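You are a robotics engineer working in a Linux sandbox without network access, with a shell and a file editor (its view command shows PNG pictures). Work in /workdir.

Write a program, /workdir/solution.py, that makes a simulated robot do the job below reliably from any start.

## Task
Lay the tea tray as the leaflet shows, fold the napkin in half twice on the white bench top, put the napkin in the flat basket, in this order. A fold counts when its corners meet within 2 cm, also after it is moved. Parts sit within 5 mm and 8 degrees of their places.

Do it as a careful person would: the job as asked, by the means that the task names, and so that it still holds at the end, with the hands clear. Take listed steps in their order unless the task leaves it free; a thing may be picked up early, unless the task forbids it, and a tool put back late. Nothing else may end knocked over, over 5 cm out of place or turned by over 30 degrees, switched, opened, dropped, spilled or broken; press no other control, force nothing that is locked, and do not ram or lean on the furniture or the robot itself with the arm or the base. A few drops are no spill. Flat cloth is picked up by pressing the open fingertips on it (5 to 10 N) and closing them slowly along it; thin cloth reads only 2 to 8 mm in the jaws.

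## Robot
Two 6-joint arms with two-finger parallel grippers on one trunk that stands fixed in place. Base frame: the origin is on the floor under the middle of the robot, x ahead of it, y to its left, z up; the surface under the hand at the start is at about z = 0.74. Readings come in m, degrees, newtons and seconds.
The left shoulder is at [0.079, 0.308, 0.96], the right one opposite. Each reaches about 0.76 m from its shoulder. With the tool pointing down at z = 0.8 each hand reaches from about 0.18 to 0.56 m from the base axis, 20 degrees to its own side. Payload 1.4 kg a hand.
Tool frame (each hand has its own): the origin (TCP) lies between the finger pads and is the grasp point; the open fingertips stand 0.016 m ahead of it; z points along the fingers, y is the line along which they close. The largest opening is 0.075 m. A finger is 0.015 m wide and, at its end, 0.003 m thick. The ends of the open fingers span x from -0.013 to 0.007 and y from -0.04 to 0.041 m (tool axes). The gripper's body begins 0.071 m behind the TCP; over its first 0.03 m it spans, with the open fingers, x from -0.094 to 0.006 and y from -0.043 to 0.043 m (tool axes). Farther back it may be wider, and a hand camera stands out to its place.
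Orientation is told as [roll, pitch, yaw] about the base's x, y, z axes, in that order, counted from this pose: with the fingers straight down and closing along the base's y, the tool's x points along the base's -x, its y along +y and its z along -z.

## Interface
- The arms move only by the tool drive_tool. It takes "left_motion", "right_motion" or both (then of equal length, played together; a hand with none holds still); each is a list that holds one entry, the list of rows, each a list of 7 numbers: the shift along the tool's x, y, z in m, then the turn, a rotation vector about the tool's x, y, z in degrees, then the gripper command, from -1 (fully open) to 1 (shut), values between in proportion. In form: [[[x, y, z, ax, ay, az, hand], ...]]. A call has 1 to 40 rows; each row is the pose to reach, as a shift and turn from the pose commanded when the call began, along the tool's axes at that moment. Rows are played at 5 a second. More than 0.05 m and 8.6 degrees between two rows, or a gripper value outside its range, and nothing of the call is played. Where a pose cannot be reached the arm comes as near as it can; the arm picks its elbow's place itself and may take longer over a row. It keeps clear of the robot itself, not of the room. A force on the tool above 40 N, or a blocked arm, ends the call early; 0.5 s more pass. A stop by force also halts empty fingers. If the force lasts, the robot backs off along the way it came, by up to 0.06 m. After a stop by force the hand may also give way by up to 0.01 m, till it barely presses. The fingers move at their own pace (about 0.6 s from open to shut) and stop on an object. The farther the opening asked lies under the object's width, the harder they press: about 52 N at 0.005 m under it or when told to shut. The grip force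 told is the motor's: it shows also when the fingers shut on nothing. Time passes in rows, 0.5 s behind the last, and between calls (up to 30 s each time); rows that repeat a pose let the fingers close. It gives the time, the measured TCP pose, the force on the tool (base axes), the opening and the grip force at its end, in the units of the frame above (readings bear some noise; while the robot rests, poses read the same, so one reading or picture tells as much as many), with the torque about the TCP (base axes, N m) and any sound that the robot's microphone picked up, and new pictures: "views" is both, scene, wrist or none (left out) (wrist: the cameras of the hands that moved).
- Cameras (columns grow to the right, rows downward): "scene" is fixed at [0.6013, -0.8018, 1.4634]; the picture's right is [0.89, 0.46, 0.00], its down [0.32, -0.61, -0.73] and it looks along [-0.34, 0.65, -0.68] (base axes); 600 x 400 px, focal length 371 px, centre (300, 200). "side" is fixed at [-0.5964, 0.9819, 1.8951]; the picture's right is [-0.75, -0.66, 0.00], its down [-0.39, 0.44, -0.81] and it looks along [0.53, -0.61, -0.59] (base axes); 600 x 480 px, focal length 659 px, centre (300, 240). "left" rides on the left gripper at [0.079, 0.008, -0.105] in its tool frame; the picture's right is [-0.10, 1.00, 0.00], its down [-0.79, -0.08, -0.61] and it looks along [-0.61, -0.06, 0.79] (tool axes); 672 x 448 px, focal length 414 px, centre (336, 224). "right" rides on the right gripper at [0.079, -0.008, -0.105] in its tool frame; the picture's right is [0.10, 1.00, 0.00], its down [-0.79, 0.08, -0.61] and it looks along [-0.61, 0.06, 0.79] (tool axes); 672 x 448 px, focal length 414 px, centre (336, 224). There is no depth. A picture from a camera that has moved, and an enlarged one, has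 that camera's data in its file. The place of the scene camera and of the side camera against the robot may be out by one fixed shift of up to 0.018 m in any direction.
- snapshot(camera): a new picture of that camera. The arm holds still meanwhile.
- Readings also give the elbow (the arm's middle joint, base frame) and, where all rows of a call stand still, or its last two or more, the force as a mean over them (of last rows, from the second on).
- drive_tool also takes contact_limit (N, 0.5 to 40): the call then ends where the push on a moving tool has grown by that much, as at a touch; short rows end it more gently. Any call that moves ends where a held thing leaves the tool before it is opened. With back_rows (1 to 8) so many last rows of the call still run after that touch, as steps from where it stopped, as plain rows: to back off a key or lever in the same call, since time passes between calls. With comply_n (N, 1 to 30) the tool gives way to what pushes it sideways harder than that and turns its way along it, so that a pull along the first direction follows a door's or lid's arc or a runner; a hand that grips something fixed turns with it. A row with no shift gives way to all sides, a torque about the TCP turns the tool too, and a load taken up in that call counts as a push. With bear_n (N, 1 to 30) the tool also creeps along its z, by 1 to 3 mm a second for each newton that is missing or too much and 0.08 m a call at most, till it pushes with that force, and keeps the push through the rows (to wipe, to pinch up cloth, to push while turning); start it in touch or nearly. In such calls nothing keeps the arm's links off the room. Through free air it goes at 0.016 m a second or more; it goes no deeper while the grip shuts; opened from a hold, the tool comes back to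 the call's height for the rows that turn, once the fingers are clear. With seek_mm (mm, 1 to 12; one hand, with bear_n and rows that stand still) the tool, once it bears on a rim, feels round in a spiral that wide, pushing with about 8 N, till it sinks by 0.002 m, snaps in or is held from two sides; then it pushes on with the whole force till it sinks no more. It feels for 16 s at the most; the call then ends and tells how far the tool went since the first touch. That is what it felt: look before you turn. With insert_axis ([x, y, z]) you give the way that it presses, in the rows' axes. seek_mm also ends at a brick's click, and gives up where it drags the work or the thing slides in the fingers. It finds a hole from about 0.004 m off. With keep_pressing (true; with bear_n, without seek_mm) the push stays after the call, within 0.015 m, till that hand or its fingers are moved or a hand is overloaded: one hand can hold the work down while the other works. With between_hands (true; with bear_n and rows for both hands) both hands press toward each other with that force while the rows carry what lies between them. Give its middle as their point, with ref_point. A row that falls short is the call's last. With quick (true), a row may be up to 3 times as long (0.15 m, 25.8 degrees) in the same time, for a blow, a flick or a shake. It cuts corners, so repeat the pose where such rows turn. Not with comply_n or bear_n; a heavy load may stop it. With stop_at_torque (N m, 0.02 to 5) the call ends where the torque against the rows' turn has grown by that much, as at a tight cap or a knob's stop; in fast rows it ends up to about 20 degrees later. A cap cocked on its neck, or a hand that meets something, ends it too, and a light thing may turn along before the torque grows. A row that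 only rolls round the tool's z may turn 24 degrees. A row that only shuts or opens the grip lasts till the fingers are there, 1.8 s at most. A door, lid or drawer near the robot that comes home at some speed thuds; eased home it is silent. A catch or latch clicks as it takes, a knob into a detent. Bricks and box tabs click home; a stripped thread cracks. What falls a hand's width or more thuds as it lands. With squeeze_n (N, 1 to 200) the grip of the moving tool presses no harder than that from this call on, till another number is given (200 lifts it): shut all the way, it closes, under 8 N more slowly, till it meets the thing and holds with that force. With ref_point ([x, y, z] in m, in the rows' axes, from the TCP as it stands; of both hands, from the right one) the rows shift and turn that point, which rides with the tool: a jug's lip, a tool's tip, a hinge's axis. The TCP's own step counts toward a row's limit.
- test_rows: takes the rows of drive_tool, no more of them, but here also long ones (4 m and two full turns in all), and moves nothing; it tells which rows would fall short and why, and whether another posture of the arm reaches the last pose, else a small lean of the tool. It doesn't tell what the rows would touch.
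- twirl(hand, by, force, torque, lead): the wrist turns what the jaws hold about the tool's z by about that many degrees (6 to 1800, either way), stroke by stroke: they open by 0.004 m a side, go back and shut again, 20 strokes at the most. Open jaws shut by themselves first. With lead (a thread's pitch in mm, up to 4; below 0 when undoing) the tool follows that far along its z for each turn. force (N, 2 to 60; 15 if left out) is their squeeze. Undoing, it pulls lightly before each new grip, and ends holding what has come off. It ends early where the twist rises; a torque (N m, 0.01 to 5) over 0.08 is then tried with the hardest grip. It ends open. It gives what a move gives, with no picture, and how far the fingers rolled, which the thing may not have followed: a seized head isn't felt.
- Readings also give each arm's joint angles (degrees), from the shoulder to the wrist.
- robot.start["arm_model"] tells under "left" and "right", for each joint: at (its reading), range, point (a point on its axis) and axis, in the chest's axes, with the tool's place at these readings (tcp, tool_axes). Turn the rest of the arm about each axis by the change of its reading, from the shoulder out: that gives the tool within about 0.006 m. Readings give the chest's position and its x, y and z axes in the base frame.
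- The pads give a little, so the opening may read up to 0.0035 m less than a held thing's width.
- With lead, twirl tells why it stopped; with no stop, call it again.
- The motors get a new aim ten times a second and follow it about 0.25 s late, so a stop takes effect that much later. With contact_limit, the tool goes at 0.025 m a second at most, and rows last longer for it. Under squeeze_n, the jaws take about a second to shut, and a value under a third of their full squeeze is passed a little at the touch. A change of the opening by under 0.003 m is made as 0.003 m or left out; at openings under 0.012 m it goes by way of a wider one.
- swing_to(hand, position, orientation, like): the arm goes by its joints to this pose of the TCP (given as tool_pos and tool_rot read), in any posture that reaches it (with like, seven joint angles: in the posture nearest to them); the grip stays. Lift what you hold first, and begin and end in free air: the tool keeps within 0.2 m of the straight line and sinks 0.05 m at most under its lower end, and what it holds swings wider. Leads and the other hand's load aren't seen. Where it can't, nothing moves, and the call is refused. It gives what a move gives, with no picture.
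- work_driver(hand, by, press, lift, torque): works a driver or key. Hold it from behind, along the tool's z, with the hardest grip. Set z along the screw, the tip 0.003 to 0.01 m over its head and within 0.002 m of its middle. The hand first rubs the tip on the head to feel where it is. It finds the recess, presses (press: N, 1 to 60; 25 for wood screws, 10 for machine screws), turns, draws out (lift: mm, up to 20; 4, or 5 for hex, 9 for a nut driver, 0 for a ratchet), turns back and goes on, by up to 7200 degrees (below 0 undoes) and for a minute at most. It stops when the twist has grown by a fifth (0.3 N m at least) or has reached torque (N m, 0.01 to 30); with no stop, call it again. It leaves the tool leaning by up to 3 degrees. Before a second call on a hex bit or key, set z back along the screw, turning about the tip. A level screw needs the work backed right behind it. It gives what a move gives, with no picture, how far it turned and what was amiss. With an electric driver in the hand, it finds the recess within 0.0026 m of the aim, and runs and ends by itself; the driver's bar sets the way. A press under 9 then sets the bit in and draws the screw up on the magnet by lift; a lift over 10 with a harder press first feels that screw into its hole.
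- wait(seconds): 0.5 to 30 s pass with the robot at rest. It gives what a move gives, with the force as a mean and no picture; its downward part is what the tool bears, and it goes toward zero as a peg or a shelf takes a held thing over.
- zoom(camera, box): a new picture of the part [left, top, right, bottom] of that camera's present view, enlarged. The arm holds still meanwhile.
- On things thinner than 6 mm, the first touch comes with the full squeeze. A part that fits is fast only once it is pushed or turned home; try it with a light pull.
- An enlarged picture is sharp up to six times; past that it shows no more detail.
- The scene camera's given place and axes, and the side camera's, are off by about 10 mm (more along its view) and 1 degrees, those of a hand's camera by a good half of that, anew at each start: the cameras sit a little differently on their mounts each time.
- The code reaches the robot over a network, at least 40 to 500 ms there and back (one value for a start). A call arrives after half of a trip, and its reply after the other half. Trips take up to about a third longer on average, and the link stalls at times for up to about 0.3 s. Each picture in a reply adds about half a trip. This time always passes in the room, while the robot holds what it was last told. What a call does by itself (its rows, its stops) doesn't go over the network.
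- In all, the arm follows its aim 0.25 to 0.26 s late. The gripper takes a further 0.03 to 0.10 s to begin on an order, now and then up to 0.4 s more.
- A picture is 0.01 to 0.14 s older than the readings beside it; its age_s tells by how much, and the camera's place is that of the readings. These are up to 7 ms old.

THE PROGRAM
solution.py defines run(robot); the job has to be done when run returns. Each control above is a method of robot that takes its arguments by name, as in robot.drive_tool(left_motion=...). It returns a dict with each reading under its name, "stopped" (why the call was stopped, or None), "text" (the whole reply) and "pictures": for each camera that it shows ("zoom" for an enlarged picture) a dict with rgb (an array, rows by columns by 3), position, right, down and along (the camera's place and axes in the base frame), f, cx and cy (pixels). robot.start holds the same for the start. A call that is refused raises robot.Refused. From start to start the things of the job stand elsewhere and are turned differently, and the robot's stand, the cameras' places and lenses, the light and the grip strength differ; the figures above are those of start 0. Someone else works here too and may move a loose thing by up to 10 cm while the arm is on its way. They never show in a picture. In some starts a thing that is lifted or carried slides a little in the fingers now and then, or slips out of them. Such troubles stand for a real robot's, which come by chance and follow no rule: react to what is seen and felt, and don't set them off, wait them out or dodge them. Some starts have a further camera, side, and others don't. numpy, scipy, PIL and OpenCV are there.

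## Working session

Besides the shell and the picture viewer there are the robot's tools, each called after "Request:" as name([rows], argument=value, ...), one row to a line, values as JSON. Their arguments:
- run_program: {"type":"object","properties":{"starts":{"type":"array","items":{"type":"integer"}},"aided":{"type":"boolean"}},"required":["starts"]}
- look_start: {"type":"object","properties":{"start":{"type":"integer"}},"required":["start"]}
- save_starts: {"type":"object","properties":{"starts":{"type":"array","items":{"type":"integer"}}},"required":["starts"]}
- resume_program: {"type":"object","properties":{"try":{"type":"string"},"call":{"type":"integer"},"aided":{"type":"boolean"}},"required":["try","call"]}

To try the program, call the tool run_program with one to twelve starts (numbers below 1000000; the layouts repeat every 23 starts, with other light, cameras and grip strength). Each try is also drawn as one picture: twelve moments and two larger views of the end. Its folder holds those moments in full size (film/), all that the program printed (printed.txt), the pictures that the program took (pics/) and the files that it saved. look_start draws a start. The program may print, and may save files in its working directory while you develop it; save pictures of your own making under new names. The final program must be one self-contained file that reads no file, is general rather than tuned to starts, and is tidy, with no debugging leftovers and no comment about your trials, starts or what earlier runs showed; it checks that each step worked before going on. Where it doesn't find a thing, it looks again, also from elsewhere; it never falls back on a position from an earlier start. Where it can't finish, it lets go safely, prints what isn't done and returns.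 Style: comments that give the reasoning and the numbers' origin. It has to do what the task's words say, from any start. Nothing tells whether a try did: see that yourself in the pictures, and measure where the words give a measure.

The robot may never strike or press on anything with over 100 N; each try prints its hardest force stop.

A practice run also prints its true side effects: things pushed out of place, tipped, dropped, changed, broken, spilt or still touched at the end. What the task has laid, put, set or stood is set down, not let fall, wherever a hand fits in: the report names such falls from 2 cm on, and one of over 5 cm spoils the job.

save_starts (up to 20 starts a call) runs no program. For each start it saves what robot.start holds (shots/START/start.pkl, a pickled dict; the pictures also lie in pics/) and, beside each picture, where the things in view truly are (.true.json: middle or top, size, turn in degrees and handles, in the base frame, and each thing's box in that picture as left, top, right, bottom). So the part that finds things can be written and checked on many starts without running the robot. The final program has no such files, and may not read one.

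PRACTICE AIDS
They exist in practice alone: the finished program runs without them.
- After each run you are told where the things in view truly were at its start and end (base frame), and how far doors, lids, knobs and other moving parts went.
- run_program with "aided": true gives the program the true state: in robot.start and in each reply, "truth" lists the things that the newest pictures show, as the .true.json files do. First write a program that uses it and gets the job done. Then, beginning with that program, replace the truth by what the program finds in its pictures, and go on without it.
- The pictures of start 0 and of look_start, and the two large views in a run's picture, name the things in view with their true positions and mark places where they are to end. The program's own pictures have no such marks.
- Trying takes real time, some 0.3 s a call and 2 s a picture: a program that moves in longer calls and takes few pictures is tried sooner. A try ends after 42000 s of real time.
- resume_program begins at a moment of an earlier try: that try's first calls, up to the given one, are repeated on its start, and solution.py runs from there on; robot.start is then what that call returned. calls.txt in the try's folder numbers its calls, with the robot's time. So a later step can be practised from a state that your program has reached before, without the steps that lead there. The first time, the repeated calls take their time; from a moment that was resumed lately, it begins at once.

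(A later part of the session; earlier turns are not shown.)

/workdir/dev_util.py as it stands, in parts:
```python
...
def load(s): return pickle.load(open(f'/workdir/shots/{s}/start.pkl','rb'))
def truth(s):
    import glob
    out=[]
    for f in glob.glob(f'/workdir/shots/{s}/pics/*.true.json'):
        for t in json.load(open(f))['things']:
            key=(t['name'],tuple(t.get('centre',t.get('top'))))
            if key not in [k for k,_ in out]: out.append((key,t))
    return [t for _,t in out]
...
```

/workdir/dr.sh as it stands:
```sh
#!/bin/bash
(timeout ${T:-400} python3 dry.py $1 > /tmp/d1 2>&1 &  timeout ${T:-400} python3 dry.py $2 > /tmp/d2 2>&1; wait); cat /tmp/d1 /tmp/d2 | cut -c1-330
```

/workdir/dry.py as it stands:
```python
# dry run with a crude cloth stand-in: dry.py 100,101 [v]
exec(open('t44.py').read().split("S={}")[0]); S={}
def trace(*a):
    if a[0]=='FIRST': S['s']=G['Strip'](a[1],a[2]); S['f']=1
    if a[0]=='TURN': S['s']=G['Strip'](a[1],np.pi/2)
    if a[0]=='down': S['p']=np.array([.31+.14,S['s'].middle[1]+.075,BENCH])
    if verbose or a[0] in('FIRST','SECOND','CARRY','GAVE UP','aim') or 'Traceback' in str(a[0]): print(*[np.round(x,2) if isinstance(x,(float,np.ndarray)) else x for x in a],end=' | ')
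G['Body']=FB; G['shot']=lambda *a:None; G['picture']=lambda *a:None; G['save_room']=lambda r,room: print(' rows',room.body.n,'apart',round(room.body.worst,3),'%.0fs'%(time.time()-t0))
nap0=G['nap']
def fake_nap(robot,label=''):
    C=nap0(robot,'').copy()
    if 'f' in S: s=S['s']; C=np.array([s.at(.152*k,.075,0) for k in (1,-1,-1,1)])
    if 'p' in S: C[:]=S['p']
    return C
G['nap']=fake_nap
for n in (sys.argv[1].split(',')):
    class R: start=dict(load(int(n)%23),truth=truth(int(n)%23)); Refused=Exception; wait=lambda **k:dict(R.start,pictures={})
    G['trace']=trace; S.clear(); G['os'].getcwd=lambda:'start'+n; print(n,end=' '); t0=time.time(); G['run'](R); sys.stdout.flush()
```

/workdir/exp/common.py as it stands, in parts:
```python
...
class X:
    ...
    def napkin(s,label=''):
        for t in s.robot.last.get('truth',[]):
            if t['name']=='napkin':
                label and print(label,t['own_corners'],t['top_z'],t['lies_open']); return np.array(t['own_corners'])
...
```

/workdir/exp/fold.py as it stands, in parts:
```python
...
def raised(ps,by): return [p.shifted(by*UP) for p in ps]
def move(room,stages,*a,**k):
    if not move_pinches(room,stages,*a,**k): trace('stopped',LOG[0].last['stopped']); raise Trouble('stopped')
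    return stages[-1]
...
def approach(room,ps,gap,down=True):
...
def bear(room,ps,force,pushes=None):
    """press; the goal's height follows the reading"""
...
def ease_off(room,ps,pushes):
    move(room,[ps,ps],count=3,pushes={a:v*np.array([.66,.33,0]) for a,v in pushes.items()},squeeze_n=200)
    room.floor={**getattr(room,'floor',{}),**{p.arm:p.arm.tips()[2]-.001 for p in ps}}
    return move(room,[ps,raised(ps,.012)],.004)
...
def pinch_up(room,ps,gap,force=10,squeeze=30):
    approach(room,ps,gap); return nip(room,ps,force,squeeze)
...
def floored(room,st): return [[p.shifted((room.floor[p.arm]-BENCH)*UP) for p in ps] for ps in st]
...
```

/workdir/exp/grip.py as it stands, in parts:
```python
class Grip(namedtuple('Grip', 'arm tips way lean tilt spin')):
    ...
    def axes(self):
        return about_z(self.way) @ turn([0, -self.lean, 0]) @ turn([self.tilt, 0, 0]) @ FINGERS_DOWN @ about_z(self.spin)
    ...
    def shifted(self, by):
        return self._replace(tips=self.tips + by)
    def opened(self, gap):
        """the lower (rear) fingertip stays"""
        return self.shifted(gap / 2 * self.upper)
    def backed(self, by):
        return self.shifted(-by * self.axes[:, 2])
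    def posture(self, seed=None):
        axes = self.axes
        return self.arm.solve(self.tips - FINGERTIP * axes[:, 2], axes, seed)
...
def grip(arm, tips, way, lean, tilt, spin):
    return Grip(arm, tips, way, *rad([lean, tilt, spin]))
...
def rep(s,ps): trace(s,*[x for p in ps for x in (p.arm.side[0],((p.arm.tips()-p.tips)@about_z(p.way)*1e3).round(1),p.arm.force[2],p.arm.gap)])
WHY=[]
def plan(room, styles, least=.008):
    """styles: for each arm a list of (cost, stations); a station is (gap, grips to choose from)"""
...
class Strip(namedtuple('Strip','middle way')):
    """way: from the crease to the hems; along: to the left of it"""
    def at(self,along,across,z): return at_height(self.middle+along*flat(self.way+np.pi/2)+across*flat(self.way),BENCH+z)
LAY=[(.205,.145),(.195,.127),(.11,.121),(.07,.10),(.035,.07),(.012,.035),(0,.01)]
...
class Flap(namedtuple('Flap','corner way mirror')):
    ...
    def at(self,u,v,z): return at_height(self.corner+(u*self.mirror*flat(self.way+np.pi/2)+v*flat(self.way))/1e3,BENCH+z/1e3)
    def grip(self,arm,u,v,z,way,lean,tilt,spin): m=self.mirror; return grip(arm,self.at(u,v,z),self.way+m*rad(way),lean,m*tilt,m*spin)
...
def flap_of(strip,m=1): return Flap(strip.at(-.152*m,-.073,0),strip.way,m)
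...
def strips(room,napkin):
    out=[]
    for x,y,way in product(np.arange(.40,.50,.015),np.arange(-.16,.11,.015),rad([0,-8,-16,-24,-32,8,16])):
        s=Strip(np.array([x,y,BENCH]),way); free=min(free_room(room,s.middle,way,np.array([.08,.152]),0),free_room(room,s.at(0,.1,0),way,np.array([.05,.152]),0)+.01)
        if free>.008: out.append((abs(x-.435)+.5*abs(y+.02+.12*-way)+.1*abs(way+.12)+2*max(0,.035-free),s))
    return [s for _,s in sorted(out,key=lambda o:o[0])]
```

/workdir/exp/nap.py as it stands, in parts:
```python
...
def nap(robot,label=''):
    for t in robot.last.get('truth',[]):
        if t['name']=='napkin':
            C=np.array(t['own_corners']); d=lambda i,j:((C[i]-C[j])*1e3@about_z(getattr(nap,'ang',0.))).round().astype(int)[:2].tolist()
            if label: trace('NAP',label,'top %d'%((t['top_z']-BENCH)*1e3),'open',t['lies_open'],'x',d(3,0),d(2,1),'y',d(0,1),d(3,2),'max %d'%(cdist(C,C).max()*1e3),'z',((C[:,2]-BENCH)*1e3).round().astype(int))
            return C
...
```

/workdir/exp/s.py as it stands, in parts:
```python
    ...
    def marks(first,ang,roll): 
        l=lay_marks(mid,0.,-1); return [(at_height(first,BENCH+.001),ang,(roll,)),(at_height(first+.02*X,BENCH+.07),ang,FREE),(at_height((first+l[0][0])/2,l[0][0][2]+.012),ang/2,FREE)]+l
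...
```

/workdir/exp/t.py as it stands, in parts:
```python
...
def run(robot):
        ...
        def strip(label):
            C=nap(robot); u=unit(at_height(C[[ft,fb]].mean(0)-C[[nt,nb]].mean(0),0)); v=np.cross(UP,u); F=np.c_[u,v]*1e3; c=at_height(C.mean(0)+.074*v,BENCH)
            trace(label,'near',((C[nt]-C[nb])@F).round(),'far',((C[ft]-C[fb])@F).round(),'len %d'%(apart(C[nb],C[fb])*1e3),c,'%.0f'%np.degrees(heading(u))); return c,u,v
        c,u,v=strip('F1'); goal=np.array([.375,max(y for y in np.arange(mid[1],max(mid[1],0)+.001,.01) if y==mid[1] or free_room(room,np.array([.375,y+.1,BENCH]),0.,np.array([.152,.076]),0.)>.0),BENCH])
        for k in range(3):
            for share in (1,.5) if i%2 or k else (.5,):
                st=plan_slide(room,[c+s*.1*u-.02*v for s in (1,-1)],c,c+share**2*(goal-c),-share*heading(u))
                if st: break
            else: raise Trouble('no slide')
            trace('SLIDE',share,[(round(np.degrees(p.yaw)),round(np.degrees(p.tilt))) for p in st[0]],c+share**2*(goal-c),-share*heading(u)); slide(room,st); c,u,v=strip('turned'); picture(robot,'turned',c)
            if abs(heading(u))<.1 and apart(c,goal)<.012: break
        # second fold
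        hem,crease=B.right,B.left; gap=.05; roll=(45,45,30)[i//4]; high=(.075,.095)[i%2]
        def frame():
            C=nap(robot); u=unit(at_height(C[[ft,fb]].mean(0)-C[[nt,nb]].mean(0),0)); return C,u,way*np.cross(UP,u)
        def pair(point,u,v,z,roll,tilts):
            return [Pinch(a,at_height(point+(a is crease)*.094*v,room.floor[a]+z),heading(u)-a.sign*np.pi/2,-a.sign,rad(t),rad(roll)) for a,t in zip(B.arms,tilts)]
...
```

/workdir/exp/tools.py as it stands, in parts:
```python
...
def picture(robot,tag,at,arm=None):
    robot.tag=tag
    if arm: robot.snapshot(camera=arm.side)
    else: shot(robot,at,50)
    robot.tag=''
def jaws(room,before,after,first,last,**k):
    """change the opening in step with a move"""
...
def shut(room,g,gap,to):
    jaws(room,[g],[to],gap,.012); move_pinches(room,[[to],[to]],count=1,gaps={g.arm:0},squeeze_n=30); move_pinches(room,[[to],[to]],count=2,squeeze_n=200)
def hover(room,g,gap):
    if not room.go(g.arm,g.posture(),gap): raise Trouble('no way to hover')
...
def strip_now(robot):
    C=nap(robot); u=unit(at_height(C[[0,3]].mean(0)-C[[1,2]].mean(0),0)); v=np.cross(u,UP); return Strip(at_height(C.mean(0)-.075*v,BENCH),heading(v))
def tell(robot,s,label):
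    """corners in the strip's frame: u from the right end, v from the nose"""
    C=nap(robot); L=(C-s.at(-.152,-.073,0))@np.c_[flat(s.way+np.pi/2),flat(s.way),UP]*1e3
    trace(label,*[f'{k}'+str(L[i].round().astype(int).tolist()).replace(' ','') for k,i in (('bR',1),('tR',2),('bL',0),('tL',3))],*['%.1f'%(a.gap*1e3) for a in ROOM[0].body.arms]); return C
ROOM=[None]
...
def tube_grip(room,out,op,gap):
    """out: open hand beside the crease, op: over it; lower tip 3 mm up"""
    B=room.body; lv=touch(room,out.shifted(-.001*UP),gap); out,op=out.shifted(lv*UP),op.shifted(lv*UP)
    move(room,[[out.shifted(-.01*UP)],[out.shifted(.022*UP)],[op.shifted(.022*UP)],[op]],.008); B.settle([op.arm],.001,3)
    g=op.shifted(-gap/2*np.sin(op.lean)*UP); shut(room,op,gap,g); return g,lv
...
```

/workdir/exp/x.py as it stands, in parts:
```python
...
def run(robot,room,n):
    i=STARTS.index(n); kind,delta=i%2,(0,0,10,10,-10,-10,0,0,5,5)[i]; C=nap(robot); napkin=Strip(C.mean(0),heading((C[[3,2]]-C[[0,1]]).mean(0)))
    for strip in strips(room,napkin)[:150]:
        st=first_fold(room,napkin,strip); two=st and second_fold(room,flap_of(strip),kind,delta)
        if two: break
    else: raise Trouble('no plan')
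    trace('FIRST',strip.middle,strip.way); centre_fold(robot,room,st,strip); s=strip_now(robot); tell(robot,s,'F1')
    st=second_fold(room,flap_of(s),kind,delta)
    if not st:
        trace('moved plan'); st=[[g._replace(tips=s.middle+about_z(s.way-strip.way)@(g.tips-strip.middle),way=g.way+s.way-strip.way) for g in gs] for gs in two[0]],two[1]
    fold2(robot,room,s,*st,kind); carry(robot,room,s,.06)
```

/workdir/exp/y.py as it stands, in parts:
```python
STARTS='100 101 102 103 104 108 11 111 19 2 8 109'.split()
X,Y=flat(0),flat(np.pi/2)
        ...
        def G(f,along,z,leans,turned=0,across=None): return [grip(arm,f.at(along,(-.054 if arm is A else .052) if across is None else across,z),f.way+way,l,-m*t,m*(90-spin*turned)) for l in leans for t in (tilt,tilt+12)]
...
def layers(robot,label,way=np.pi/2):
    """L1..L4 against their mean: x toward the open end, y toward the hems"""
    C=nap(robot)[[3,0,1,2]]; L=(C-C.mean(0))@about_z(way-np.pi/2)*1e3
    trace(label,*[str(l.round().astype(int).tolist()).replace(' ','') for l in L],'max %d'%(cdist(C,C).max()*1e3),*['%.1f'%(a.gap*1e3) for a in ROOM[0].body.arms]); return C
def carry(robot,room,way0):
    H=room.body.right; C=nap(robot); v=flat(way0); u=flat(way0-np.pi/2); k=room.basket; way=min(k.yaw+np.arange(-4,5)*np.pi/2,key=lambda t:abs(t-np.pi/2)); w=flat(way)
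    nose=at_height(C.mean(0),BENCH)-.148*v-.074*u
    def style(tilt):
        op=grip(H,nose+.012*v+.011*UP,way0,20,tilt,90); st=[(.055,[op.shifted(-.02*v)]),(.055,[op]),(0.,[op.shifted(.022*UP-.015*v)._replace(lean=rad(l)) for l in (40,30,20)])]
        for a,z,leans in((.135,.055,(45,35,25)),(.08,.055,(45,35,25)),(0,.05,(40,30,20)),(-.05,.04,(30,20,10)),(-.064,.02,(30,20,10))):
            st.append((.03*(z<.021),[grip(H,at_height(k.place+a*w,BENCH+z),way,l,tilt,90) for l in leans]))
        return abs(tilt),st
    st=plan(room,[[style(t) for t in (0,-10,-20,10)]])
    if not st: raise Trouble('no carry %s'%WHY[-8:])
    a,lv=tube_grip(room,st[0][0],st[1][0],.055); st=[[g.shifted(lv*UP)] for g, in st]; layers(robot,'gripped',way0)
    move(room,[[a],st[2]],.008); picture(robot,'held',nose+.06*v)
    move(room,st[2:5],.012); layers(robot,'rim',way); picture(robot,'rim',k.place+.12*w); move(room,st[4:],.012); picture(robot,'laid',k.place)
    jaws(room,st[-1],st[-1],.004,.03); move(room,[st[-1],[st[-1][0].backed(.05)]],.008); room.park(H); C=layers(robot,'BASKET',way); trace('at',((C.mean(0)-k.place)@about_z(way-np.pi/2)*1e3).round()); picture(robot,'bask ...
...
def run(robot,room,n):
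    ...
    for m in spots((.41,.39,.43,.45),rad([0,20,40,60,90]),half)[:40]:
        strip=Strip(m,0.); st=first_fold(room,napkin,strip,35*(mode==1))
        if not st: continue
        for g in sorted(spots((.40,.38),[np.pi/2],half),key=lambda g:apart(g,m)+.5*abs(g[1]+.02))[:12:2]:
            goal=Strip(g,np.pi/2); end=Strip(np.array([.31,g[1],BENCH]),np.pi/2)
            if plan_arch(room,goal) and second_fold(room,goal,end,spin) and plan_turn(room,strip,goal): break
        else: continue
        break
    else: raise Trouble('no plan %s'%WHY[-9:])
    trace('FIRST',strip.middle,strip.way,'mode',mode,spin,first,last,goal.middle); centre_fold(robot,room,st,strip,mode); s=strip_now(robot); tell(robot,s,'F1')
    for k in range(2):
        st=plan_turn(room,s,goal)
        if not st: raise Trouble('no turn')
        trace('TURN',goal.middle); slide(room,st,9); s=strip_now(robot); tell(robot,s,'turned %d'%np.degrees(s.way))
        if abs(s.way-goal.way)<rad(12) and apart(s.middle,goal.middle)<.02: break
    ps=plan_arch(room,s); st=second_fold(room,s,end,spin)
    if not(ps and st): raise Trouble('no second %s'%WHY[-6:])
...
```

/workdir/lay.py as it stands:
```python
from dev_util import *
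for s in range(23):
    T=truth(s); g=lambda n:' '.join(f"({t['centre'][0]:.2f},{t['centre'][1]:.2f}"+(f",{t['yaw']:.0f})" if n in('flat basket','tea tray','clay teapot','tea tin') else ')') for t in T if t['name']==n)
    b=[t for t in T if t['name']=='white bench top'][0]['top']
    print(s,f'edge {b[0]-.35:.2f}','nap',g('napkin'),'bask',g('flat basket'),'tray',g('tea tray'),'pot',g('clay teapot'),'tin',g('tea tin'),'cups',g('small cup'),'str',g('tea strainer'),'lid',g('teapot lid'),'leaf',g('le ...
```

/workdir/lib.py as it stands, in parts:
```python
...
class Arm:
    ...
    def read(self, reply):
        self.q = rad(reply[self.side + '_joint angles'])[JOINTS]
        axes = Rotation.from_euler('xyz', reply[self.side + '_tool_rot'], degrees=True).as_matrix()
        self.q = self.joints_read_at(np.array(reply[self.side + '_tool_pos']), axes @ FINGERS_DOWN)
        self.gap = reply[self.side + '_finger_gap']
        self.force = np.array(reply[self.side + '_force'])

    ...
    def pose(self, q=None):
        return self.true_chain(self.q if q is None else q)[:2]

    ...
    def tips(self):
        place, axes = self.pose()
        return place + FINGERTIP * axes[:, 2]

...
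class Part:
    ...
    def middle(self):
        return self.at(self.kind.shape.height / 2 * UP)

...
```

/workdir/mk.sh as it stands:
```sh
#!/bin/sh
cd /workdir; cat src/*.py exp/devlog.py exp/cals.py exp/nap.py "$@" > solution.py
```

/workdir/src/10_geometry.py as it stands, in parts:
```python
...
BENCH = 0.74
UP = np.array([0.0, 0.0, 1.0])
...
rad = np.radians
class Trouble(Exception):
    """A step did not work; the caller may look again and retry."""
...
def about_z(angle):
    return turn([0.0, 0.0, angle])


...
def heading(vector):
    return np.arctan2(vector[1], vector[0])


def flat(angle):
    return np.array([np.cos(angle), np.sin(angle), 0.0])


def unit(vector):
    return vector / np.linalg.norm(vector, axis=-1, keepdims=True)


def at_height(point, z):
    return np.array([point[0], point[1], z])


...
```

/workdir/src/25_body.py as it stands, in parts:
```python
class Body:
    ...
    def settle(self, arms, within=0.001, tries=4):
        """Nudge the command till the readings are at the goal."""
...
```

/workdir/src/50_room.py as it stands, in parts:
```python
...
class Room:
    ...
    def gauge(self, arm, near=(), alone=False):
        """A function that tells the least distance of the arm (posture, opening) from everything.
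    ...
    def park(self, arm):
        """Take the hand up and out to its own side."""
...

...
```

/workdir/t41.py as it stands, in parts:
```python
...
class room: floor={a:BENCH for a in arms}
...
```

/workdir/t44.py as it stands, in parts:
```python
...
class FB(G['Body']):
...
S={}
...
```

```bash
cd /workdir; cat > exp/z.py <<'EOF'
STARTS='100 101 102 103 104 108 11 111 19 2 8 109'.split()
def jaw(g):
    y=g.axes[:,1]; return y*np.sign(y[2])
def first_fold(room,napkin,strip,last=35):
    def style(arm,tilt,spin):
        def station(s,across,z,gap=0.,leans=(0,)): return gap,[grip(arm,s.at(.122*arm.sign,across,z),s.way,lean,tilt,spin) for lean in leans]
        over=Strip(strip.at(0,LAY[0][0]-.055,0),strip.way); half=Strip((over.middle+napkin.middle)/2,(strip.way+napkin.way)/2); air=(0,12,-12,24,-24,34)
        st=[station(napkin,0,.001,.055),station(napkin,0,.07,.055,air),station(napkin,0,.145,0,air),station(half,0,.145,0,air)]
        st+=[station(strip,a-.055,z,0,sorted(air,key=lambda l:abs(l-last*(z<.09))) if z>.04 else (last,last*.7)) for a,z in LAY]
        return abs(tilt)+20*(spin*arm.sign<0),st+[station(strip,-.077,.012,.04,(last,last*.7))]
    return plan(room,[[style(a,-t*np.sign(s),s) for t in range(-8,41,8) for s in (90,-90)] for a in room.body.arms])
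def centre_fold(robot,room,st,strip):
    ps=pinch_up(room,st[0],.055); st=floored(room,st); move(room,[ps]+st[1:5],.014); move(room,[st[4]]*2,count=6)
    move(room,st[4:-1],.012); low=[g._replace(tips=at_height(g.tips,room.floor[g.arm]+.006)) for g in st[-2]]; move(room,[st[-2],low],.004)
    wide=jaws(room,low,[g.opened(.016) for g in low],.004,.016); move(room,[wide,[g.backed(.04) for g in wide]],.008)
HANG=[(40,200),(20,305),(28,283),(45,275),(110,245),(165,200),(200,165),(218,147)]
BACK=[(152,1),(112,.9),(72,.66),(40,.4),(19,.2)]
def second_fold(room,f,top,way,corner=(3,127,4)):
    A,B=room.body.arms[::f.mirror]; cu,cv,cz=corner
    def tube(w0,tilt,last):
        op=f.grip(A,19,11,10,w0,20,-tilt,90); fin=[f.grip(A,70,62,96,w,l,0,0) for w,l in((-45,45),(-45,55),(-30,45))]
        st=[(.04,[op.shifted(-.02*f.v)]),(.04,[op]),(0.,[f.grip(A,28,20,45,w0-10,35,-tilt*.8,65)]),(0.,[f.grip(A,50,45,80,-25,45,-10,35)])]+[(0.,fin)]*4
        st+=[(0.,[f.grip(A,45,25,110,w,l,0,0) for w,l in((-25,50),(-40,50),(-25,40))])]
        st+=[(0.,[f.grip(A,u,18,z,w,l,0,0) for w in(-8,-23,-38) for l in (55,65,45)]) for u,z in HANG]
        st+=[(0.,[f.grip(A,u,16,z*top,w,l+c,-tilt*s,last*s) for w in (0,-15) for c in (0,-10,-20)]) for (u,z),l,s in zip(BACK,(55,55,52,48,45),(0,.25,.55,.85,1))]
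        return abs(w0)+tilt/2+(85-last)/2,st+[(.02,[g.shifted(-.035*f.v+.006*UP) for g in st[-1][1]])]
    def hem(w0,lean,spin):
        g=f.grip(B,cu+28,cv-14,cz+16,w0,lean,0,spin); out=g.shifted(-.045*f.u+.015*UP)
        st=[(.064,[out.shifted(.05*UP-.02*f.u)])]*5+[(.064,[out]),(.064,[g]),(0.,[g])]
        st+=[(0.,[f.grip(B,35,120,70,90,l,-t,120) for t in (0,12,24) for l in (35,45,55)])]
        st+=[(0.,[f.grip(B,u,122,z,90,l,-t,s) for s in(100,115) for t in (0,12,24) for l in (25,35,45,55)]) for u,z in HANG]
        st+=[(0.,[f.grip(B,u+4,122,z*top-8*k,90+k*(way-90),l+c,-t,100-10*k) for t in (0,12,24) for c in (0,10,-10)]) for (u,z),l,k in zip(BACK,(25,32,42,50,55),(0,.25,.55,.85,1))]
        return abs(w0-90)/2+abs(lean-45)+abs(spin-130)/2,st+[st[-1]]
    return plan(room,[[tube(w,t,l) for l in (85,65) for w in(0,-15) for t in (12,25,35)],[hem(w,l,s) for w in (90,70) for l in (45,35) for s in (130,)]])
def layers(robot,label,way):
    """L1..L4 against their mean: x toward the open end, y toward the hems"""
    C=nap(robot)[[3,0,1,2]]; L=(C-C.mean(0))@about_z(way-np.pi/2)*1e3
    trace(label,*[str(l.round().astype(int).tolist()).replace(' ','') for l in L],'max %d'%(cdist(C,C).max()*1e3),*['%.1f'%(a.gap*1e3) for a in ROOM[0].body.arms]); return C
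def fold2(robot,room,s,st,top,way):
    B=room.body; A,H=B.arms; f=flap_of(s); d=lambda g:np.degrees(g[3:]).round().astype(int); F=np.c_[f.u,f.v,UP]*1e3
    trace('SECOND',top,way,s.middle,'A',d(st[0][0]),d(st[10][0]),d(st[-2][0]),'B',d(st[6][1]),d(st[10][1]),d(st[-2][1]),'sp %d'%(plan.space*1e3))
    room.park(H)
    for drop in (.002,.004):
        a,lv=tube_grip(room,st[0][0],st[1][0].shifted(-drop*UP),.04)
        if A.gap>.0008: break
        trace('empty'); jaws(room,[a],[a.opened(.04)],.004,.04); move(room,[[a.opened(.04)],[a.opened(.04).shifted(.04*UP)]])
    else: raise Trouble('empty')
    st=[[x.shifted(lv*UP),y.shifted((room.floor[H]-BENCH+.001)*UP)] for x,y in st]
    move(room,[[a]]+[x[:1] for x in st[2:5]],.012); B.settle([A],.002,2); C=tell(robot,s,'fin')
    by=(C[1:3].mean(0)-f.at(3,127,4))*[1,1,.5]; by*=np.linalg.norm(by)<.04
    for k in range(4,8): st[k][1]=st[k][1].shifted(by)
    hover(room,st[4][1],.064); move(room,[st[4][1:],st[5][1:]],.012); B.settle([H],.0015,2); picture(robot,'enter',0,H); move(room,[st[5][1:],st[6][1:]],.008); B.settle([H],.0015,2)
    shut(room,st[6][1],.064,st[7][1]); tell(robot,s,'grip')
    move(room,st[7:11]+st[10:11],.014); C=tell(robot,s,'hang'); picture(robot,'hang',f.at(20,70,130))
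    trace('rel',*[((C[k]-H.tips())@H.pose()[1]*1e3).round() for k in (1,2)])
    if max(np.linalg.norm(C[k]-H.tips()) for k in (1,2))>.065: raise Trouble('no grip')
    move(room,st[10:17],.012); tell(robot,s,'laid'); picture(robot,'laid',f.at(110,70,50)); move(room,st[16:18]+st[17:18],.012); C=tell(robot,s,'apex'); picture(robot,'apex',f.at(110,70,50)); picture(robot,'apexB',0,H); picture(robot,'apexA',0,A)
    local=(C[1:3].mean(0)-H.tips())@H.pose()[1]; N=at_height(C[[0,3]].mean(0),0); by=at_height(N-f.at(0,148,0),0); trace('aim',(by@F).round()[:2])
    rest=[[g.shifted(by*min(1,k/1.)) for g in gs] for k,gs in enumerate(st[17:-1])]
    if np.linalg.norm(by)>.02: rest.insert(1,[g.shifted(by) for g in st[17]])
    move(room,rest[:-2],.01); picture(robot,'midB',0,H); move(room,rest[-3:]+rest[-1:],.008); down=rest[-1]; tell(robot,s,'down'); layers(robot,'down',s.way); picture(robot,'down',f.at(70,70,20)+by); picture(robot,'downB',0,H)
    a,=jaws(room,down[:1],[down[0].shifted(.008*jaw(down[0]))],.004,.02); out=a.shifted(-.035*f.v+.006*UP); move(room,[[a],[out]],.008); C=layers(robot,'A off',s.way)
    b=down[1]; W=flat(b.way); X=unit(at_height(b.axes[:,0]-b.axes[:,0]@W*W,0)); N=C[[0,3]].mean(0)
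    low=b._replace(tips=at_height(N-local[0]*X-local[2]*W,room.floor[H]+.009)); trace('aimB',((low.tips-b.tips)@F).round()); move(room,[[b],[low],[low]],.006); layers(robot,'low',s.way); picture(robot,'lowB',0,H)
    wide=low.opened(.016); jaws(room,[low],[wide],.004,.016); layers(robot,'B open',s.way); off=wide.backed(.05); move(room,[[wide],[off],[off.shifted(.03*UP)]],.008)
    room.park(A); C=layers(robot,'PACKET',s.way); picture(robot,'packet',f.at(70,70,20)+by)
def press_slide(room,marks,gap,force,style):
    """marks: (place, turn); one hand, both fingertips"""
    H=room.body.right
    st=plan(room,[[(abs(t)+abs(w-style)/9,[(gap,[grip(H,p+z*UP,a+rad(w),0,0,90)._replace(tilt=rad(t))]) for (p,a),z in zip(marks[:1]+marks,[.05]+[.002]*9)]) for w in (style,style-180,style+180) for t in (0,12,-12,24,-24)]])
    if not st: raise Trouble('no slide')
    st=st[1:]; approach(room,st[0],gap); ps,pushes=bear(room,st[0],force); st=[[p._replace(tips=at_height(p.tips,ps[0].tips[2])) for p in s] for s in st]
    move(room,st+st[-1:],.008,pushes=pushes); rep('slid',st[-1]); up=ease_off(room,st[-1],pushes); move(room,[up,raised(up,.04)],.012)
def carry(robot,room,way0):
    H=room.body.right; C=nap(robot); v=flat(way0); u=flat(way0-np.pi/2); k=room.basket; way=min(k.yaw+np.arange(-4,5)*np.pi/2,key=lambda t:abs(t-np.pi/2)); w=flat(way)
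    nose=at_height(C.mean(0),BENCH)-.148*v-.074*u; entry=k.place+.135*w
    def style(tilt):
        op=grip(H,nose+.012*v+.011*UP,way0,20,tilt,90); st=[(.055,[op.shifted(-.02*v)]),(.055,[op]),(0.,[op.shifted(.022*UP-.015*v)._replace(lean=rad(l)) for l in (40,30,20)])]
        st.append((0.,[grip(H,at_height((nose+entry)/2-.015*v,BENCH+.045),(way0+way)/2,l,tilt,90) for l in (45,35,25)]))
        for a,z,leans in((.135,.055,(45,35,25)),(.08,.055,(45,35,25)),(0,.05,(40,30,20)),(-.05,.04,(30,20,10)),(-.064,.02,(30,20,10))):
            st.append((.03*(z<.021),[grip(H,at_height(k.place+a*w,BENCH+z),way,l,tilt,90) for l in leans]))
        return abs(tilt),st
    st=plan(room,[[style(t) for t in (0,-10,-20,10,-30)]])
    if not st: raise Trouble('no carry %s'%WHY[-8:])
    a,lv=tube_grip(room,st[0][0],st[1][0],.055); st=[[g.shifted(lv*UP)] for g, in st]; layers(robot,'gripped',way0)
    move(room,[[a],st[2]],.008); layers(robot,'raised',way0); picture(robot,'held',nose+.06*v)
    move(room,st[2:5],.01); layers(robot,'turned',way); picture(robot,'turned',k.place+.2*w)
    move(room,st[4:7],.012); layers(robot,'rim',way); picture(robot,'rim',k.place+.08*w); move(room,st[6:],.012); layers(robot,'in',way); picture(robot,'in',k.place)
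    jaws(room,st[-1],st[-1],.004,.03); move(room,[st[-1],[st[-1][0].backed(.05)]],.008); room.park(H); C=layers(robot,'BASKET',way); at=(C.mean(0)-k.place)@about_z(way-np.pi/2); trace('at',(at*1e3).round()); picture(robot,'basket',k.place)
    u=flat(way-np.pi/2); p=at_height(C.mean(0)-.055*(u+w),BENCH+.004); by=(.092-at[0])*u+(.092-at[1])*w
    if np.linalg.norm(by)<.06: press_slide(room,[(p,way),(p+by,way)],.05,9,45); room.park(H); C=layers(robot,'FUNNEL',way); trace('at',((C.mean(0)-k.place)@about_z(way-np.pi/2)*1e3).round()); picture(robot,'funnel',k.place)
@guarded
def run(robot,room,n):
    i=STARTS.index(n); top,way,twist=(147,135,160)[i%3],(85,60)[i//3%2],i%4==3; C=nap(robot); napkin=Strip(C.mean(0),heading((C[[3,2]]-C[[0,1]]).mean(0)))
    for strip in strips(room,napkin)[:150]:
        st=first_fold(room,napkin,strip); two=st and second_fold(room,flap_of(strip),top,way)
        if two: break
    else: raise Trouble('no plan %s'%WHY[-12:])
    trace('FIRST',strip.middle,strip.way); centre_fold(robot,room,st,strip); s=strip_now(robot); tell(robot,s,'F1')
    st=second_fold(room,flap_of(s),top,way)
    if not st:
        trace('moved plan'); st=[[g._replace(tips=s.middle+about_z(s.way-strip.way)@(g.tips-strip.middle),way=g.way+s.way-strip.way) for g in gs] for gs in two]
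    fold2(robot,room,s,st,top,way); w=s.way
    if twist:
        p=at_height(nap(robot).mean(0)-.062*flat(w)-.065*flat(w-np.pi/2),BENCH); press_slide(room,[(p+.02*t*flat(np.pi/2),w+t*(np.pi/2-w)) for t in (0,.5,1)],.07,9,45); w=np.pi/2; layers(robot,'TWIST',w); picture(robot,'twist',p)
    carry(robot,room,w)
EOF
./mk.sh exp/fold.py exp/grip.py exp/tools.py exp/z.py
python3 - <<'EOF'
s=open('/workdir/dry.py').read()
s=s.replace("    if a[0]=='TURN': S['s']=G['Strip'](a[1],np.pi/2)\n","")
s=s.replace("    if a[0]=='down': S['p']=np.array([.31+.14,S['s'].middle[1]+.075,BENCH])\n","""    if a[0]=='fin': S['h']=1
    if a[0]=='rel': S['n']=1
    if a[0]=='down': S['p']=S['s'].at(-.152,.075,0)
""")
s=s.replace("    if 'p' in S:","    if 'h' in S: C[1:3]=G['ROOM'][0].body.right.tips()+G['ROOM'][0].body.right.pose()[1]@[-.025,0,-.014]\n    if 'n' in S: C[[0,3]]=S['s'].at(-.152,.075,0)\n    if 'p' in S:")
open('/workdir/dry.py','w').write(s)
EOF
T=500 ./dr.sh 100,101,102,103,104,108 11,111,19,2,8,109
```

```text
100 FIRST [0.43 0.02 0.74] -0.28 | SECOND 147 85 [0.43 0.02 0.74] A [ 20 -35  90] [55  0  0] [ 45 -35  85] B [ 35   0 130] [ 25   0 100] [ 55 -12  90] sp 24 | aim [-0. -0.] | GAVE UP no carry [('r', 5), ('r', 7), ('r', 5), ('r', 0), ('r', 0), ('r', 0), ('r', 0), ('r', 0)] ['run2222', 'run2345', 'carry2323'] |  rows 485 apart 0.0
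101 GAVE UP no plan [('l', 0), ('l', 0), ('l', 0), ('l', 0), ('l', 0), ('l', 0), ('l', 0), ('l', 0), ('l', 0), ('l', 0), ('l', 0), ('l', 0)] ['run2222', 'run2337'] |  rows 0 apart 1 62s
102 FIRST [0.42 0.03 0.74] -0.42 | SECOND 160 85 [0.42 0.03 0.74] A [ 20 -25  90] [55  0  0] [ 45 -25  85] B [ 35   0 130] [ 25   0 100] [55  0 90] sp 19 | aim [-0. -0.] | GAVE UP no carry [('r', 5), ('r', 6), ('r', 5), ('r', 0), ('r', 0), ('r', 0), ('r', 0), ('r', 0)] ['run2222', 'run2345', 'carry2323'] |  rows 481 apart 0.02 6
103 FIRST [ 0.43 -0.01  0.74] -0.14 | SECOND 147 60 [ 0.43 -0.01  0.74] A [ 20 -35  90] [55  0  0] [ 45 -35  85] B [ 35   0 130] [ 35   0 100] [55  0 90] sp 24 | aim [0. 0.] |  rows 711 apart 0.021 6s
104 FIRST [ 0.43 -0.07  0.74] -0.42 | SECOND 135 60 [ 0.43 -0.07  0.74] A [ 20 -35  90] [55  0  0] [ 45 -35  85] B [ 35   0 130] [ 25   0 100] [55  0 90] sp 19 | aim [0. 0.] | GAVE UP no carry [('r', 5), ('r', 5), ('r', 6), ('r', 0), ('r', 0), ('r', 0), ('r', 0), ('r', 0)] ['run2222', 'run2345', 'carry2323'] |  rows 485 apart 0.
108 FIRST [ 0.45 -0.06  0.74] -0.28 | SECOND 160 60 [ 0.45 -0.06  0.74] A [ 20 -35  90] [55  0  0] [ 45 -35  85] B [ 35   0 130] [ 35   0 100] [55  0 90] sp 27 | aim [-0. -0.] | GAVE UP no carry [('r', 6), ('r', 6), ('r', 6), ('r', 0), ('r', 0), ('r', 0), ('r', 0), ('r', 0)] ['run2222', 'run2345', 'carry2323'] |  rows 485 apart 
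11 FIRST [ 0.43 -0.01  0.74] -0.14 | SECOND 147 85 [ 0.43 -0.01  0.74] A [ 20 -25  90] [55  0  0] [ 45 -25  85] B [ 35   0 130] [ 35   0 100] [55  0 90] sp 19 | aim [0. 0.] | GAVE UP no carry [('r', 0), ('r', 5), ('r', 5), ('r', 0), ('r', 0), ('r', 0), ('r', 0), ('r', 0)] ['run2222', 'run2345', 'carry2323'] |  rows 481 apart 0.0
111 FIRST [ 0.45 -0.04  0.74] -0.14 | SECOND 135 85 [ 0.44 -0.04  0.74] A [ 20 -35  90] [55  0  0] [ 45 -35  85] B [ 35   0 130] [ 55   0 100] [ 45 -12  90] sp 23 | aim [-0.  0.] | GAVE UP no carry [('r', 2), ('r', 2), ('r', 2), ('r', 0), ('r', 0), ('r', 0), ('r', 0), ('r', 1)] ['run2222', 'run2345', 'carry2323'] |  rows 558 apa
19 FIRST [ 0.46 -0.04  0.74] -0.14 | SECOND 160 85 [ 0.46 -0.04  0.74] A [ 20 -35  90] [55  0  0] [ 45 -35  85] B [ 35   0 130] [ 55   0 100] [ 45 -12  90] sp 24 | aim [0. 0.] | GAVE UP no carry [('r', 5), ('r', 6), ('r', 5), ('r', 0), ('r', 0), ('r', 0), ('r', 0), ('r', 0)] ['run2222', 'run2345', 'carry2323'] |  rows 481 apart 
2 FIRST [0.43 0.05 0.74] 0.0 | SECOND 147 60 [0.43 0.05 0.74] A [ 20 -35  90] [55  0  0] [ 45 -35  85] B [ 35   0 130] [ 55   0 100] [55  0 90] sp 17 | aim [0. 0.] | GAVE UP no carry [('r', 6), ('r', 7), ('r', 5), ('r', 0), ('r', 0), ('r', 0), ('r', 0), ('r', 0)] ['run2222', 'run2345', 'carry2323'] |  rows 481 apart 0.015 9s
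8 FIRST [0.43 0.02 0.74] -0.28 | SECOND 135 60 [0.43 0.02 0.74] A [ 20 -35  90] [55  0  0] [ 45 -35  85] B [ 35   0 130] [ 25   0 100] [55  0 90] sp 22 | aim [-0. -0.] | GAVE UP no carry [('r', 5), ('r', 7), ('r', 5), ('r', 0), ('r', 0), ('r', 0), ('r', 0), ('r', 0)] ['run2222', 'run2345', 'carry2323'] |  rows 485 apart 0.018 32
109 FIRST [ 0.48 -0.15  0.74] -0.14 | SECOND 160 60 [ 0.48 -0.15  0.74] A [ 20 -35  90] [65  0  0] [ 45 -35  85] B [ 35   0 130] [ 25 -24 100] [45  0 90] sp 8 | aim [0. 0.] | GAVE UP no carry [('r', 0), ('r', 2), ('r', 0), ('r', 0), ('r', 0), ('r', 0), ('r', 0), ('r', 0)] ['run2222', 'run2345', 'carry2323'] |  rows 568 apart 0.0
```

```bash
cd /workdir; cat t44.py | head -30; cat t60.py | head -30; python3 lay.py | cut -c1-200
```

```text
# dry run of the napkin experiment with a kinematic stand-in
import sys,os,time; from fake import *
src=open('solution.py').read().replace("open('trace.txt','w',buffering=1)","None")
G={}; exec(src,G); verbose=len(sys.argv)>2
class FB(G['Body']):
    def __init__(s,r): s.left,s.right=s.arms=G['Arm'](r.start,'left'),G['Arm'](r.start,'right'); s.n=0; s.worst=1
    def play(s,tracks,gaps=None,pushes=None,**o):
        n=len(next(iter(tracks.values()))); s.n+=n+3
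        for a,t in tracks.items():
            rows=np.array(a.rows(t,np.broadcast_to((gaps or {}).get(a,a.jaws),n),np.broadcast_to((pushes or {}).get(a,0.),n))[0]); prev=np.zeros(7)
            for r in rows:
                if np.linalg.norm(r[:3]-prev[:3])>.05 or np.linalg.norm(turn_of(turn(rad(r[3:6]))@turn(rad(prev[3:6])).T))>rad(8.6): import traceback; print('BIGROW',[f.name+":"+str(f.lineno) for f in traceback.extract_stack()[1:-1]]); break
                prev=r
        for i in range(n):
            for a,t in tracks.items(): a.q=a.goal=np.array(t[i])
            (c,r),(c2,r2)=(G['arm_balls'](a,a.q,.02) for a in s.arms); v=(cdist(c,c2)-r[:,None]-r2).min(); s.worst=min(s.worst,v)
            if v<0 and i==n-1: import traceback; print("CLASH",round(v,3),[f.name+":"+str(f.lineno) for f in traceback.extract_stack()[1:-1]])
        for a in tracks:
            a.force=np.array([0,0,np.ravel((pushes or {}).get(a,0.))[-1]])
            if gaps and a in gaps: a.jaws=np.ravel(gaps[a])[-1]; a.gap=max(a.jaws,.003)
        return True
    def look(s,arm): return arm.pose()
    def renew_aim(s,arm): pass
    def settle(s,*a,**k): pass
    def take(s,r): return r
S={}
def trace(*a):
    if a[0]=='FIRST': S['first']=a[1],rad(a[2]),a[3]
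    if a[0]=='SECOND': S['H']=a[1]; S['sign']=1 if a[4]=='left' else -1; S['H']=a[1]+[.135,0,0]
    if verbose or a[0] in('FIRST','SECOND','THIRD','skip','GAVE UP') or 'Traceback' in str(a[0]): print(*a,end=' | ')
exec(open('t44.py').read().split("S={}")[0])
from collections import Counter
G['Body']=FB; G['trace']=lambda *a:None
n=sys.argv[1]
class R: start=dict(load(int(n)%23),truth=truth(int(n)%23)); Refused=Exception
G['os'].getcwd=lambda:'start'+n
robot,room,n=G['setup'](R); C=G['nap'](robot); napkin=G['Strip'](C.mean(0),heading((C[[3,2]]-C[[0,1]]).mean(0)))
for s in G['strips'](room,napkin)[:int(sys.argv[2]):3]:
    G['WHY'].clear(); t0=time.time(); r=G['second_fold'](room,G['flap_of'](s),int(sys.argv[3]),0,(110,)); print(s.middle[:2].round(3),round(np.degrees(s.way)),bool(r),Counter(G['WHY']).most_common(4),'%.1f'%(time.time()-t0))
0 edge 0.18 nap (0.38,-0.15) bask (0.28,-0.45,-91) tray (0.31,0.22,-93) pot (0.52,0.07,4) tin (0.43,0.40,87) cups (0.58,0.26) (0.44,-0.38) (0.61,-0.47) str (0.56,-0.35) lid (0.44,-0.49) leaf (0.74,-0.
1 edge 0.23 nap (0.43,-0.05) bask (0.34,-0.38,-94) tray (0.34,0.30,-93) pot (0.59,0.21,25) tin (0.51,0.38,99) cups (0.63,0.38) (0.63,-0.23) (0.55,-0.38) str (0.59,-0.47) lid (0.52,-0.26) leaf 
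2 edge 0.23 nap (0.45,0.05) bask (0.35,-0.28,-99) tray (0.37,0.39,-87) pot (0.58,0.32,0) tin (0.76,0.35,-31) cups (0.65,0.53) (0.68,-0.34) (0.64,-0.24) str (0.55,-0.17) lid (0.55,-0.35) leaf 
3 edge 0.18 nap (0.38,-0.05) bask (0.35,-0.37,13) tray (0.31,0.28,-87) pot (0.52,0.17,-8) tin (0.48,0.43,-46) cups (0.51,0.33) (0.60,-0.55) (0.59,-0.18) str (0.60,-0.00) lid (0.54,-0.46) leaf 
4 edge 0.18 nap (0.33,-0.09) bask (0.29,-0.39,-91) tray (0.31,0.24,-96) pot (0.56,0.14,1) tin (0.50,0.36,23) cups (0.71,0.19) (0.55,-0.42) (0.61,-0.18) str (0.61,-0.34) lid (0.45,-0.33) leaf 
5 edge 0.23 nap (0.43,-0.05) bask (0.35,-0.35,-102) tray (0.36,0.26,-90) pot (0.58,0.17,-7) tin (0.54,0.40,117) cups (0.67,0.32) (0.63,-0.22) (0.56,-0.44) str (0.52,-0.24) lid (0.67,-0.52) leaf 
6 edge 0.18 nap (0.36,0.10) bask (0.35,-0.20,-102) tray (0.32,0.47,88) pot (0.54,0.41,-46) tin (0.48,0.54,74) cups (0.60,0.26) (0.62,-0.14) (0.46,-0.38) str (0.55,-0.41) lid (0.59,0.01) leaf (0.76,0.1
7 edge 0.18 nap (0.35,-0.15) bask (0.29,-0.42,-90) tray (0.28,0.22,-83) pot (0.58,0.09,3) tin (0.55,0.27,26) cups (0.46,0.21) (0.45,-0.65) (0.61,-0.32) str (0.56,-0.52) lid (0.54,-0.43) leaf 
8 edge 0.18 nap (0.38,-0.00) bask (0.30,-0.32,-93) tray (0.32,0.42,-77) pot (0.54,0.25,10) tin (0.62,0.45,-54) cups (0.30,0.23) (0.51,-0.21) (0.51,-0.43) str (0.60,-0.33) lid (0.50,-0.30) leaf 
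9 edge 0.18 nap (0.38,-0.15) bask (0.31,-0.43,-92) tray (0.35,0.13,-180) pot (0.57,0.18,82) tin (0.48,0.33,-168) cups (0.58,0.00) (0.54,-0.55) (0.57,-0.63) str (0.59,-0.14) lid (0.60,-0.31) leaf 
10 edge 0.18 nap (0.38,-0.00) bask (0.29,-0.31,-86) tray (0.30,0.35,-91) pot (0.53,0.23,-14) tin (0.71,0.34,104) cups (0.48,0.46) (0.55,-0.20) (0.66,-0.27) str (0.46,-0.19) lid (0.57,-0.46) leaf 
11 edge 0.18 nap (0.38,-0.00) bask (0.28,-0.29,-91) tray (0.37,0.49,86) pot (0.55,0.25,-9) tin (0.59,0.38,-148) cups (0.62,0.48) (0.70,-0.27) (0.55,-0.36) str (0.55,-0.45) lid (0.46,-0.28) leaf 
12 edge 0.18 nap (0.37,-0.11) bask (0.29,-0.39,-85) tray (0.36,0.24,-81) pot (0.57,0.17,180) tin (0.60,0.43,-125) cups (0.55,0.33) (0.58,-0.35) (0.66,-0.44) str (0.52,-0.47) lid (0.56,-0.26) leaf 
13 edge 0.18 nap (0.37,-0.01) bask (0.29,-0.30,-89) tray (0.28,0.33,-90) pot (0.50,0.22,4) tin (0.53,0.44,-97) cups (0.55,0.37) (0.69,-0.43) (0.52,-0.35) str (0.57,-0.15) lid (0.46,-0.49) leaf 
14 edge 0.18 nap (0.36,-0.05) bask (0.33,-0.33,-83) tray (0.33,0.25,-98) pot (0.53,0.19,-96) tin (0.61,0.33,-168) cups (0.39,0.49) (0.51,-0.36) (0.46,-0.53) str (0.67,-0.36) lid (0.58,-0.12) leaf 
15 edge 0.23 nap (0.48,0.04) bask (0.35,-0.22,-84) tray (0.35,0.37,-93) pot (0.55,0.28,-7) tin (0.65,0.47,126) cups (0.35,0.56) (0.55,-0.23) (0.61,-0.38) str (0.50,-0.41) lid (0.67,-0.18) leaf 
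16 edge 0.18 nap (0.38,-0.05) bask (0.29,-0.36,-91) tray (0.30,0.24,-93) pot (0.50,0.23,-14) tin (0.49,0.48,78) cups (0.47,0.40) (0.51,-0.26) (0.58,-0.18) str (0.47,-0.39) lid (0.58,-0.35) leaf (0.77,
17 edge 0.23 nap (0.39,-0.15) bask (0.36,-0.46,-91) tray (0.34,0.16,-89) pot (0.54,0.09,-6) tin (0.57,0.23,167) cups (0.62,0.36) (0.56,-0.38) (0.58,-0.54) str (0.63,-0.14) lid (0.71,-0.37) leaf 
18 edge 0.23 nap (0.42,-0.16) bask (0.38,-0.43,-98) tray (0.35,0.15,-85) pot (0.59,0.19,-22) tin (0.36,0.34,1) cups (0.66,0.34) (0.58,-0.38) (0.68,-0.41) str (0.57,-0.48) lid (0.72,-0.57) leaf 
19 edge 0.23 nap (0.45,-0.06) bask (0.34,-0.34,-84) tray (0.36,0.28,-90) pot (0.56,0.19,3) tin (0.76,0.27,-118) cups (0.49,0.48) (0.54,-0.30) (0.53,-0.40) str (0.71,-0.32) lid (0.74,-0.41) leaf 
20 edge 0.18 nap (0.46,-0.14) bask (0.32,-0.44,-91) tray (0.32,0.15,-95) pot (0.53,0.16,176) tin (0.44,0.32,-13) cups (0.61,0.33) (0.58,-0.32) (0.48,-0.53) str (0.48,-0.41) lid (0.58,-0.59) leaf 
21 edge 0.23 nap (0.41,-0.05) bask (0.37,-0.32,-92) tray (0.37,0.24,-90) pot (0.57,0.18,1) tin (0.38,0.45,-75) cups (0.55,0.37) (0.63,-0.20) (0.59,-0.47) str (0.58,-0.32) lid (0.37,-0.52) leaf (0.75,0
22 edge 0.18 nap (0.41,-0.11) bask (0.29,-0.40,-84) tray (0.31,0.20,-90) pot (0.56,0.14,9) tin (0.47,0.29,65) cups (0.67,0.26) (0.66,-0.37) (0.53,-0.43) str (0.58,-0.28) lid (0.64,-0.53) leaf 
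```

```bash
cd /workdir; cat > t63.py <<'EOF'
exec(open('t44.py').read().split("S={}")[0])
G['Body']=FB; G['trace']=lambda *a:None
for n in sys.argv[1].split(','):
    class R: start=dict(load(int(n)%23),truth=truth(int(n)%23)); Refused=Exception
    G['os'].getcwd=lambda:'start'+n
    robot,room,n=G['setup'](R); H=room.body.right; k=room.basket; way=min(k.yaw+np.arange(-4,5)*np.pi/2,key=lambda t:abs(t-np.pi/2)); w=flat(way); g=room.gauge(H,alone=True)
    print(n,k.place.round(2),round(np.degrees(way)))
    for a,z in ((.135,.055),(.08,.055),(0,.05),(-.05,.04),(-.064,.02)):
        out=[]
        for l,t in product((45,30,15),(0,-15)):
            q=G['grip'](H,at_height(k.place+a*w,BENCH+z),way,l,t,90).posture()
            out.append('%d/%d '%(l,t)+('none' if q is None else 'e%d w%d c%d'%(np.degrees(q[2]),np.degrees(q[5]),1e3*g(q,0.))))
        print('  ',a,' | '.join(out))
EOF
python3 t63.py 100,104,8,19
```

```text
100 [ 0.3  -0.32  0.74] 88
   0.135 45/0 e132 w-2 c42 | 45/-15 e150 w10 c17 | 30/0 e131 w6 c44 | 30/-15 e148 w15 c24 | 15/0 e127 w14 c45 | 15/-15 e143 w20 c32
   0.08 45/0 e127 w-17 c31 | 45/-15 e144 w-7 c14 | 30/0 e129 w-6 c31 | 30/-15 e146 w0 c22 | 15/0 e129 w3 c31 | 15/-15 e145 w7 c29
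   0 45/0 e116 w-36 c39 | 45/-15 e131 w-31 c9 | 30/0 e123 w-24 c50 | 30/-15 e138 w-20 c16 | 15/0 e127 w-13 c61 | 15/-15 e142 w-11 c24
   -0.05 45/0 e107 w-45 c33 | 45/-15 e121 w-43 c6 | 30/0 e116 w-33 c40 | 30/-15 e131 w-32 c9 | 15/0 e123 w-23 c43 | 15/-15 e138 w-23 c17
   -0.064 45/0 e104 w-47 c9 | 45/-15 e118 w-45 c5 | 30/0 e115 w-35 c17 | 30/-15 e129 w-35 c7 | 15/0 e123 w-25 c23 | 15/-15 e138 w-26 c9
104 [ 0.29 -0.39  0.74] 96
   0.135 45/0 e128 w-31 c27 | 45/-15 e143 w-25 c-5 | 30/0 e133 w-17 c38 | 30/-15 e148 w-13 c5 | 15/0 e135 w-5 c45 | 15/-15 e150 w-3 c16
   0.08 45/0 e119 w-42 c31 | 45/-15 e132 w-40 c-2 | 30/0 e127 w-30 c31 | 30/-15 e140 w-28 c8 | 15/0 e132 w-18 c31 | 15/-15 e146 w-18 c19
   0 45/0 e103 w-54 c36 | 45/-15 e114 w-55 c3 | 30/0 e114 w-43 c45 | 30/-15 e126 w-45 c9 | 15/0 e123 w-34 c54 | 15/-15 e136 w-36 c19
   -0.05 45/0 e90 w-59 c33 | 45/-15 e101 w-61 c8 | 30/0 e104 w-50 c40 | 30/-15 e115 w-52 c9 | 15/0 e115 w-41 c43 | 15/-15 e128 w-45 c15
   -0.064 45/0 e86 w-61 c9 | 45/-15 e98 w-62 c8 | 30/0 e101 w-52 c17 | 30/-15 e113 w-54 c9 | 15/0 e114 w-43 c23 | 15/-15 e126 w-47 c8
8 [ 0.31 -0.33  0.74] 88
   0.135 45/0 e132 w-3 c42 | 45/-15 e150 w9 c17 | 30/0 e131 w5 c44 | 30/-15 e148 w14 c22 | 15/0 e128 w13 c45 | 15/-15 e144 w19 c29
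   0.08 45/0 e126 w-18 c31 | 45/-15 e144 w-8 c14 | 30/0 e130 w-7 c31 | 30/-15 e146 w0 c20 | 15/0 e129 w2 c31 | 15/-15 e145 w6 c27
   0 45/0 e115 w-37 c40 | 45/-15 e130 w-32 c10 | 30/0 e123 w-24 c49 | 30/-15 e138 w-21 c15 | 15/0 e127 w-14 c58 | 15/-15 e143 w-12 c22
   -0.05 45/0 e106 w-45 c33 | 45/-15 e120 w-43 c8 | 30/0 e116 w-34 c40 | 30/-15 e131 w-32 c10 | 15/0 e123 w-23 c43 | 15/-15 e139 w-23 c15
   -0.064 45/0 e103 w-47 c9 | 45/-15 e117 w-45 c8 | 30/0 e114 w-36 c17 | 30/-15 e129 w-35 c9 | 15/0 e123 w-26 c23 | 15/-15 e138 w-26 c10
19 [ 0.34 -0.34  0.74] 96
   0.135 45/0 e118 w-12 c42 | 45/-15 e137 w-1 c42 | 30/0 e121 w-2 c44 | 30/-15 e139 w4 c44 | 15/0 e121 w6 c45 | 15/-15 e138 w10 c44
   0.08 45/0 e111 w-25 c31 | 45/-15 e129 w-17 c29 | 30/0 e117 w-13 c31 | 30/-15 e134 w-8 c30 | 15/0 e120 w-4 c31 | 15/-15 e137 w-1 c29
   0 45/0 e98 w-39 c55 | 45/-15 e113 w-35 c54 | 30/0 e107 w-28 c62 | 30/-15 e123 w-25 c61 | 15/0 e114 w-18 c63 | 15/-15 e131 w-17 c62
   -0.05 45/0 e86 w-45 c33 | 45/-15 e102 w-43 c32 | 30/0 e99 w-35 c40 | 30/-15 e114 w-34 c40 | 15/0 e109 w-26 c43 | 15/-15 e124 w-26 c43
   -0.064 45/0 e83 w-47 c9 | 45/-15 e98 w-45 c8 | 30/0 e96 w-37 c17 | 30/-15 e112 w-36 c16 | 15/0 e107 w-28 c23 | 15/-15 e123 w-29 c22
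```

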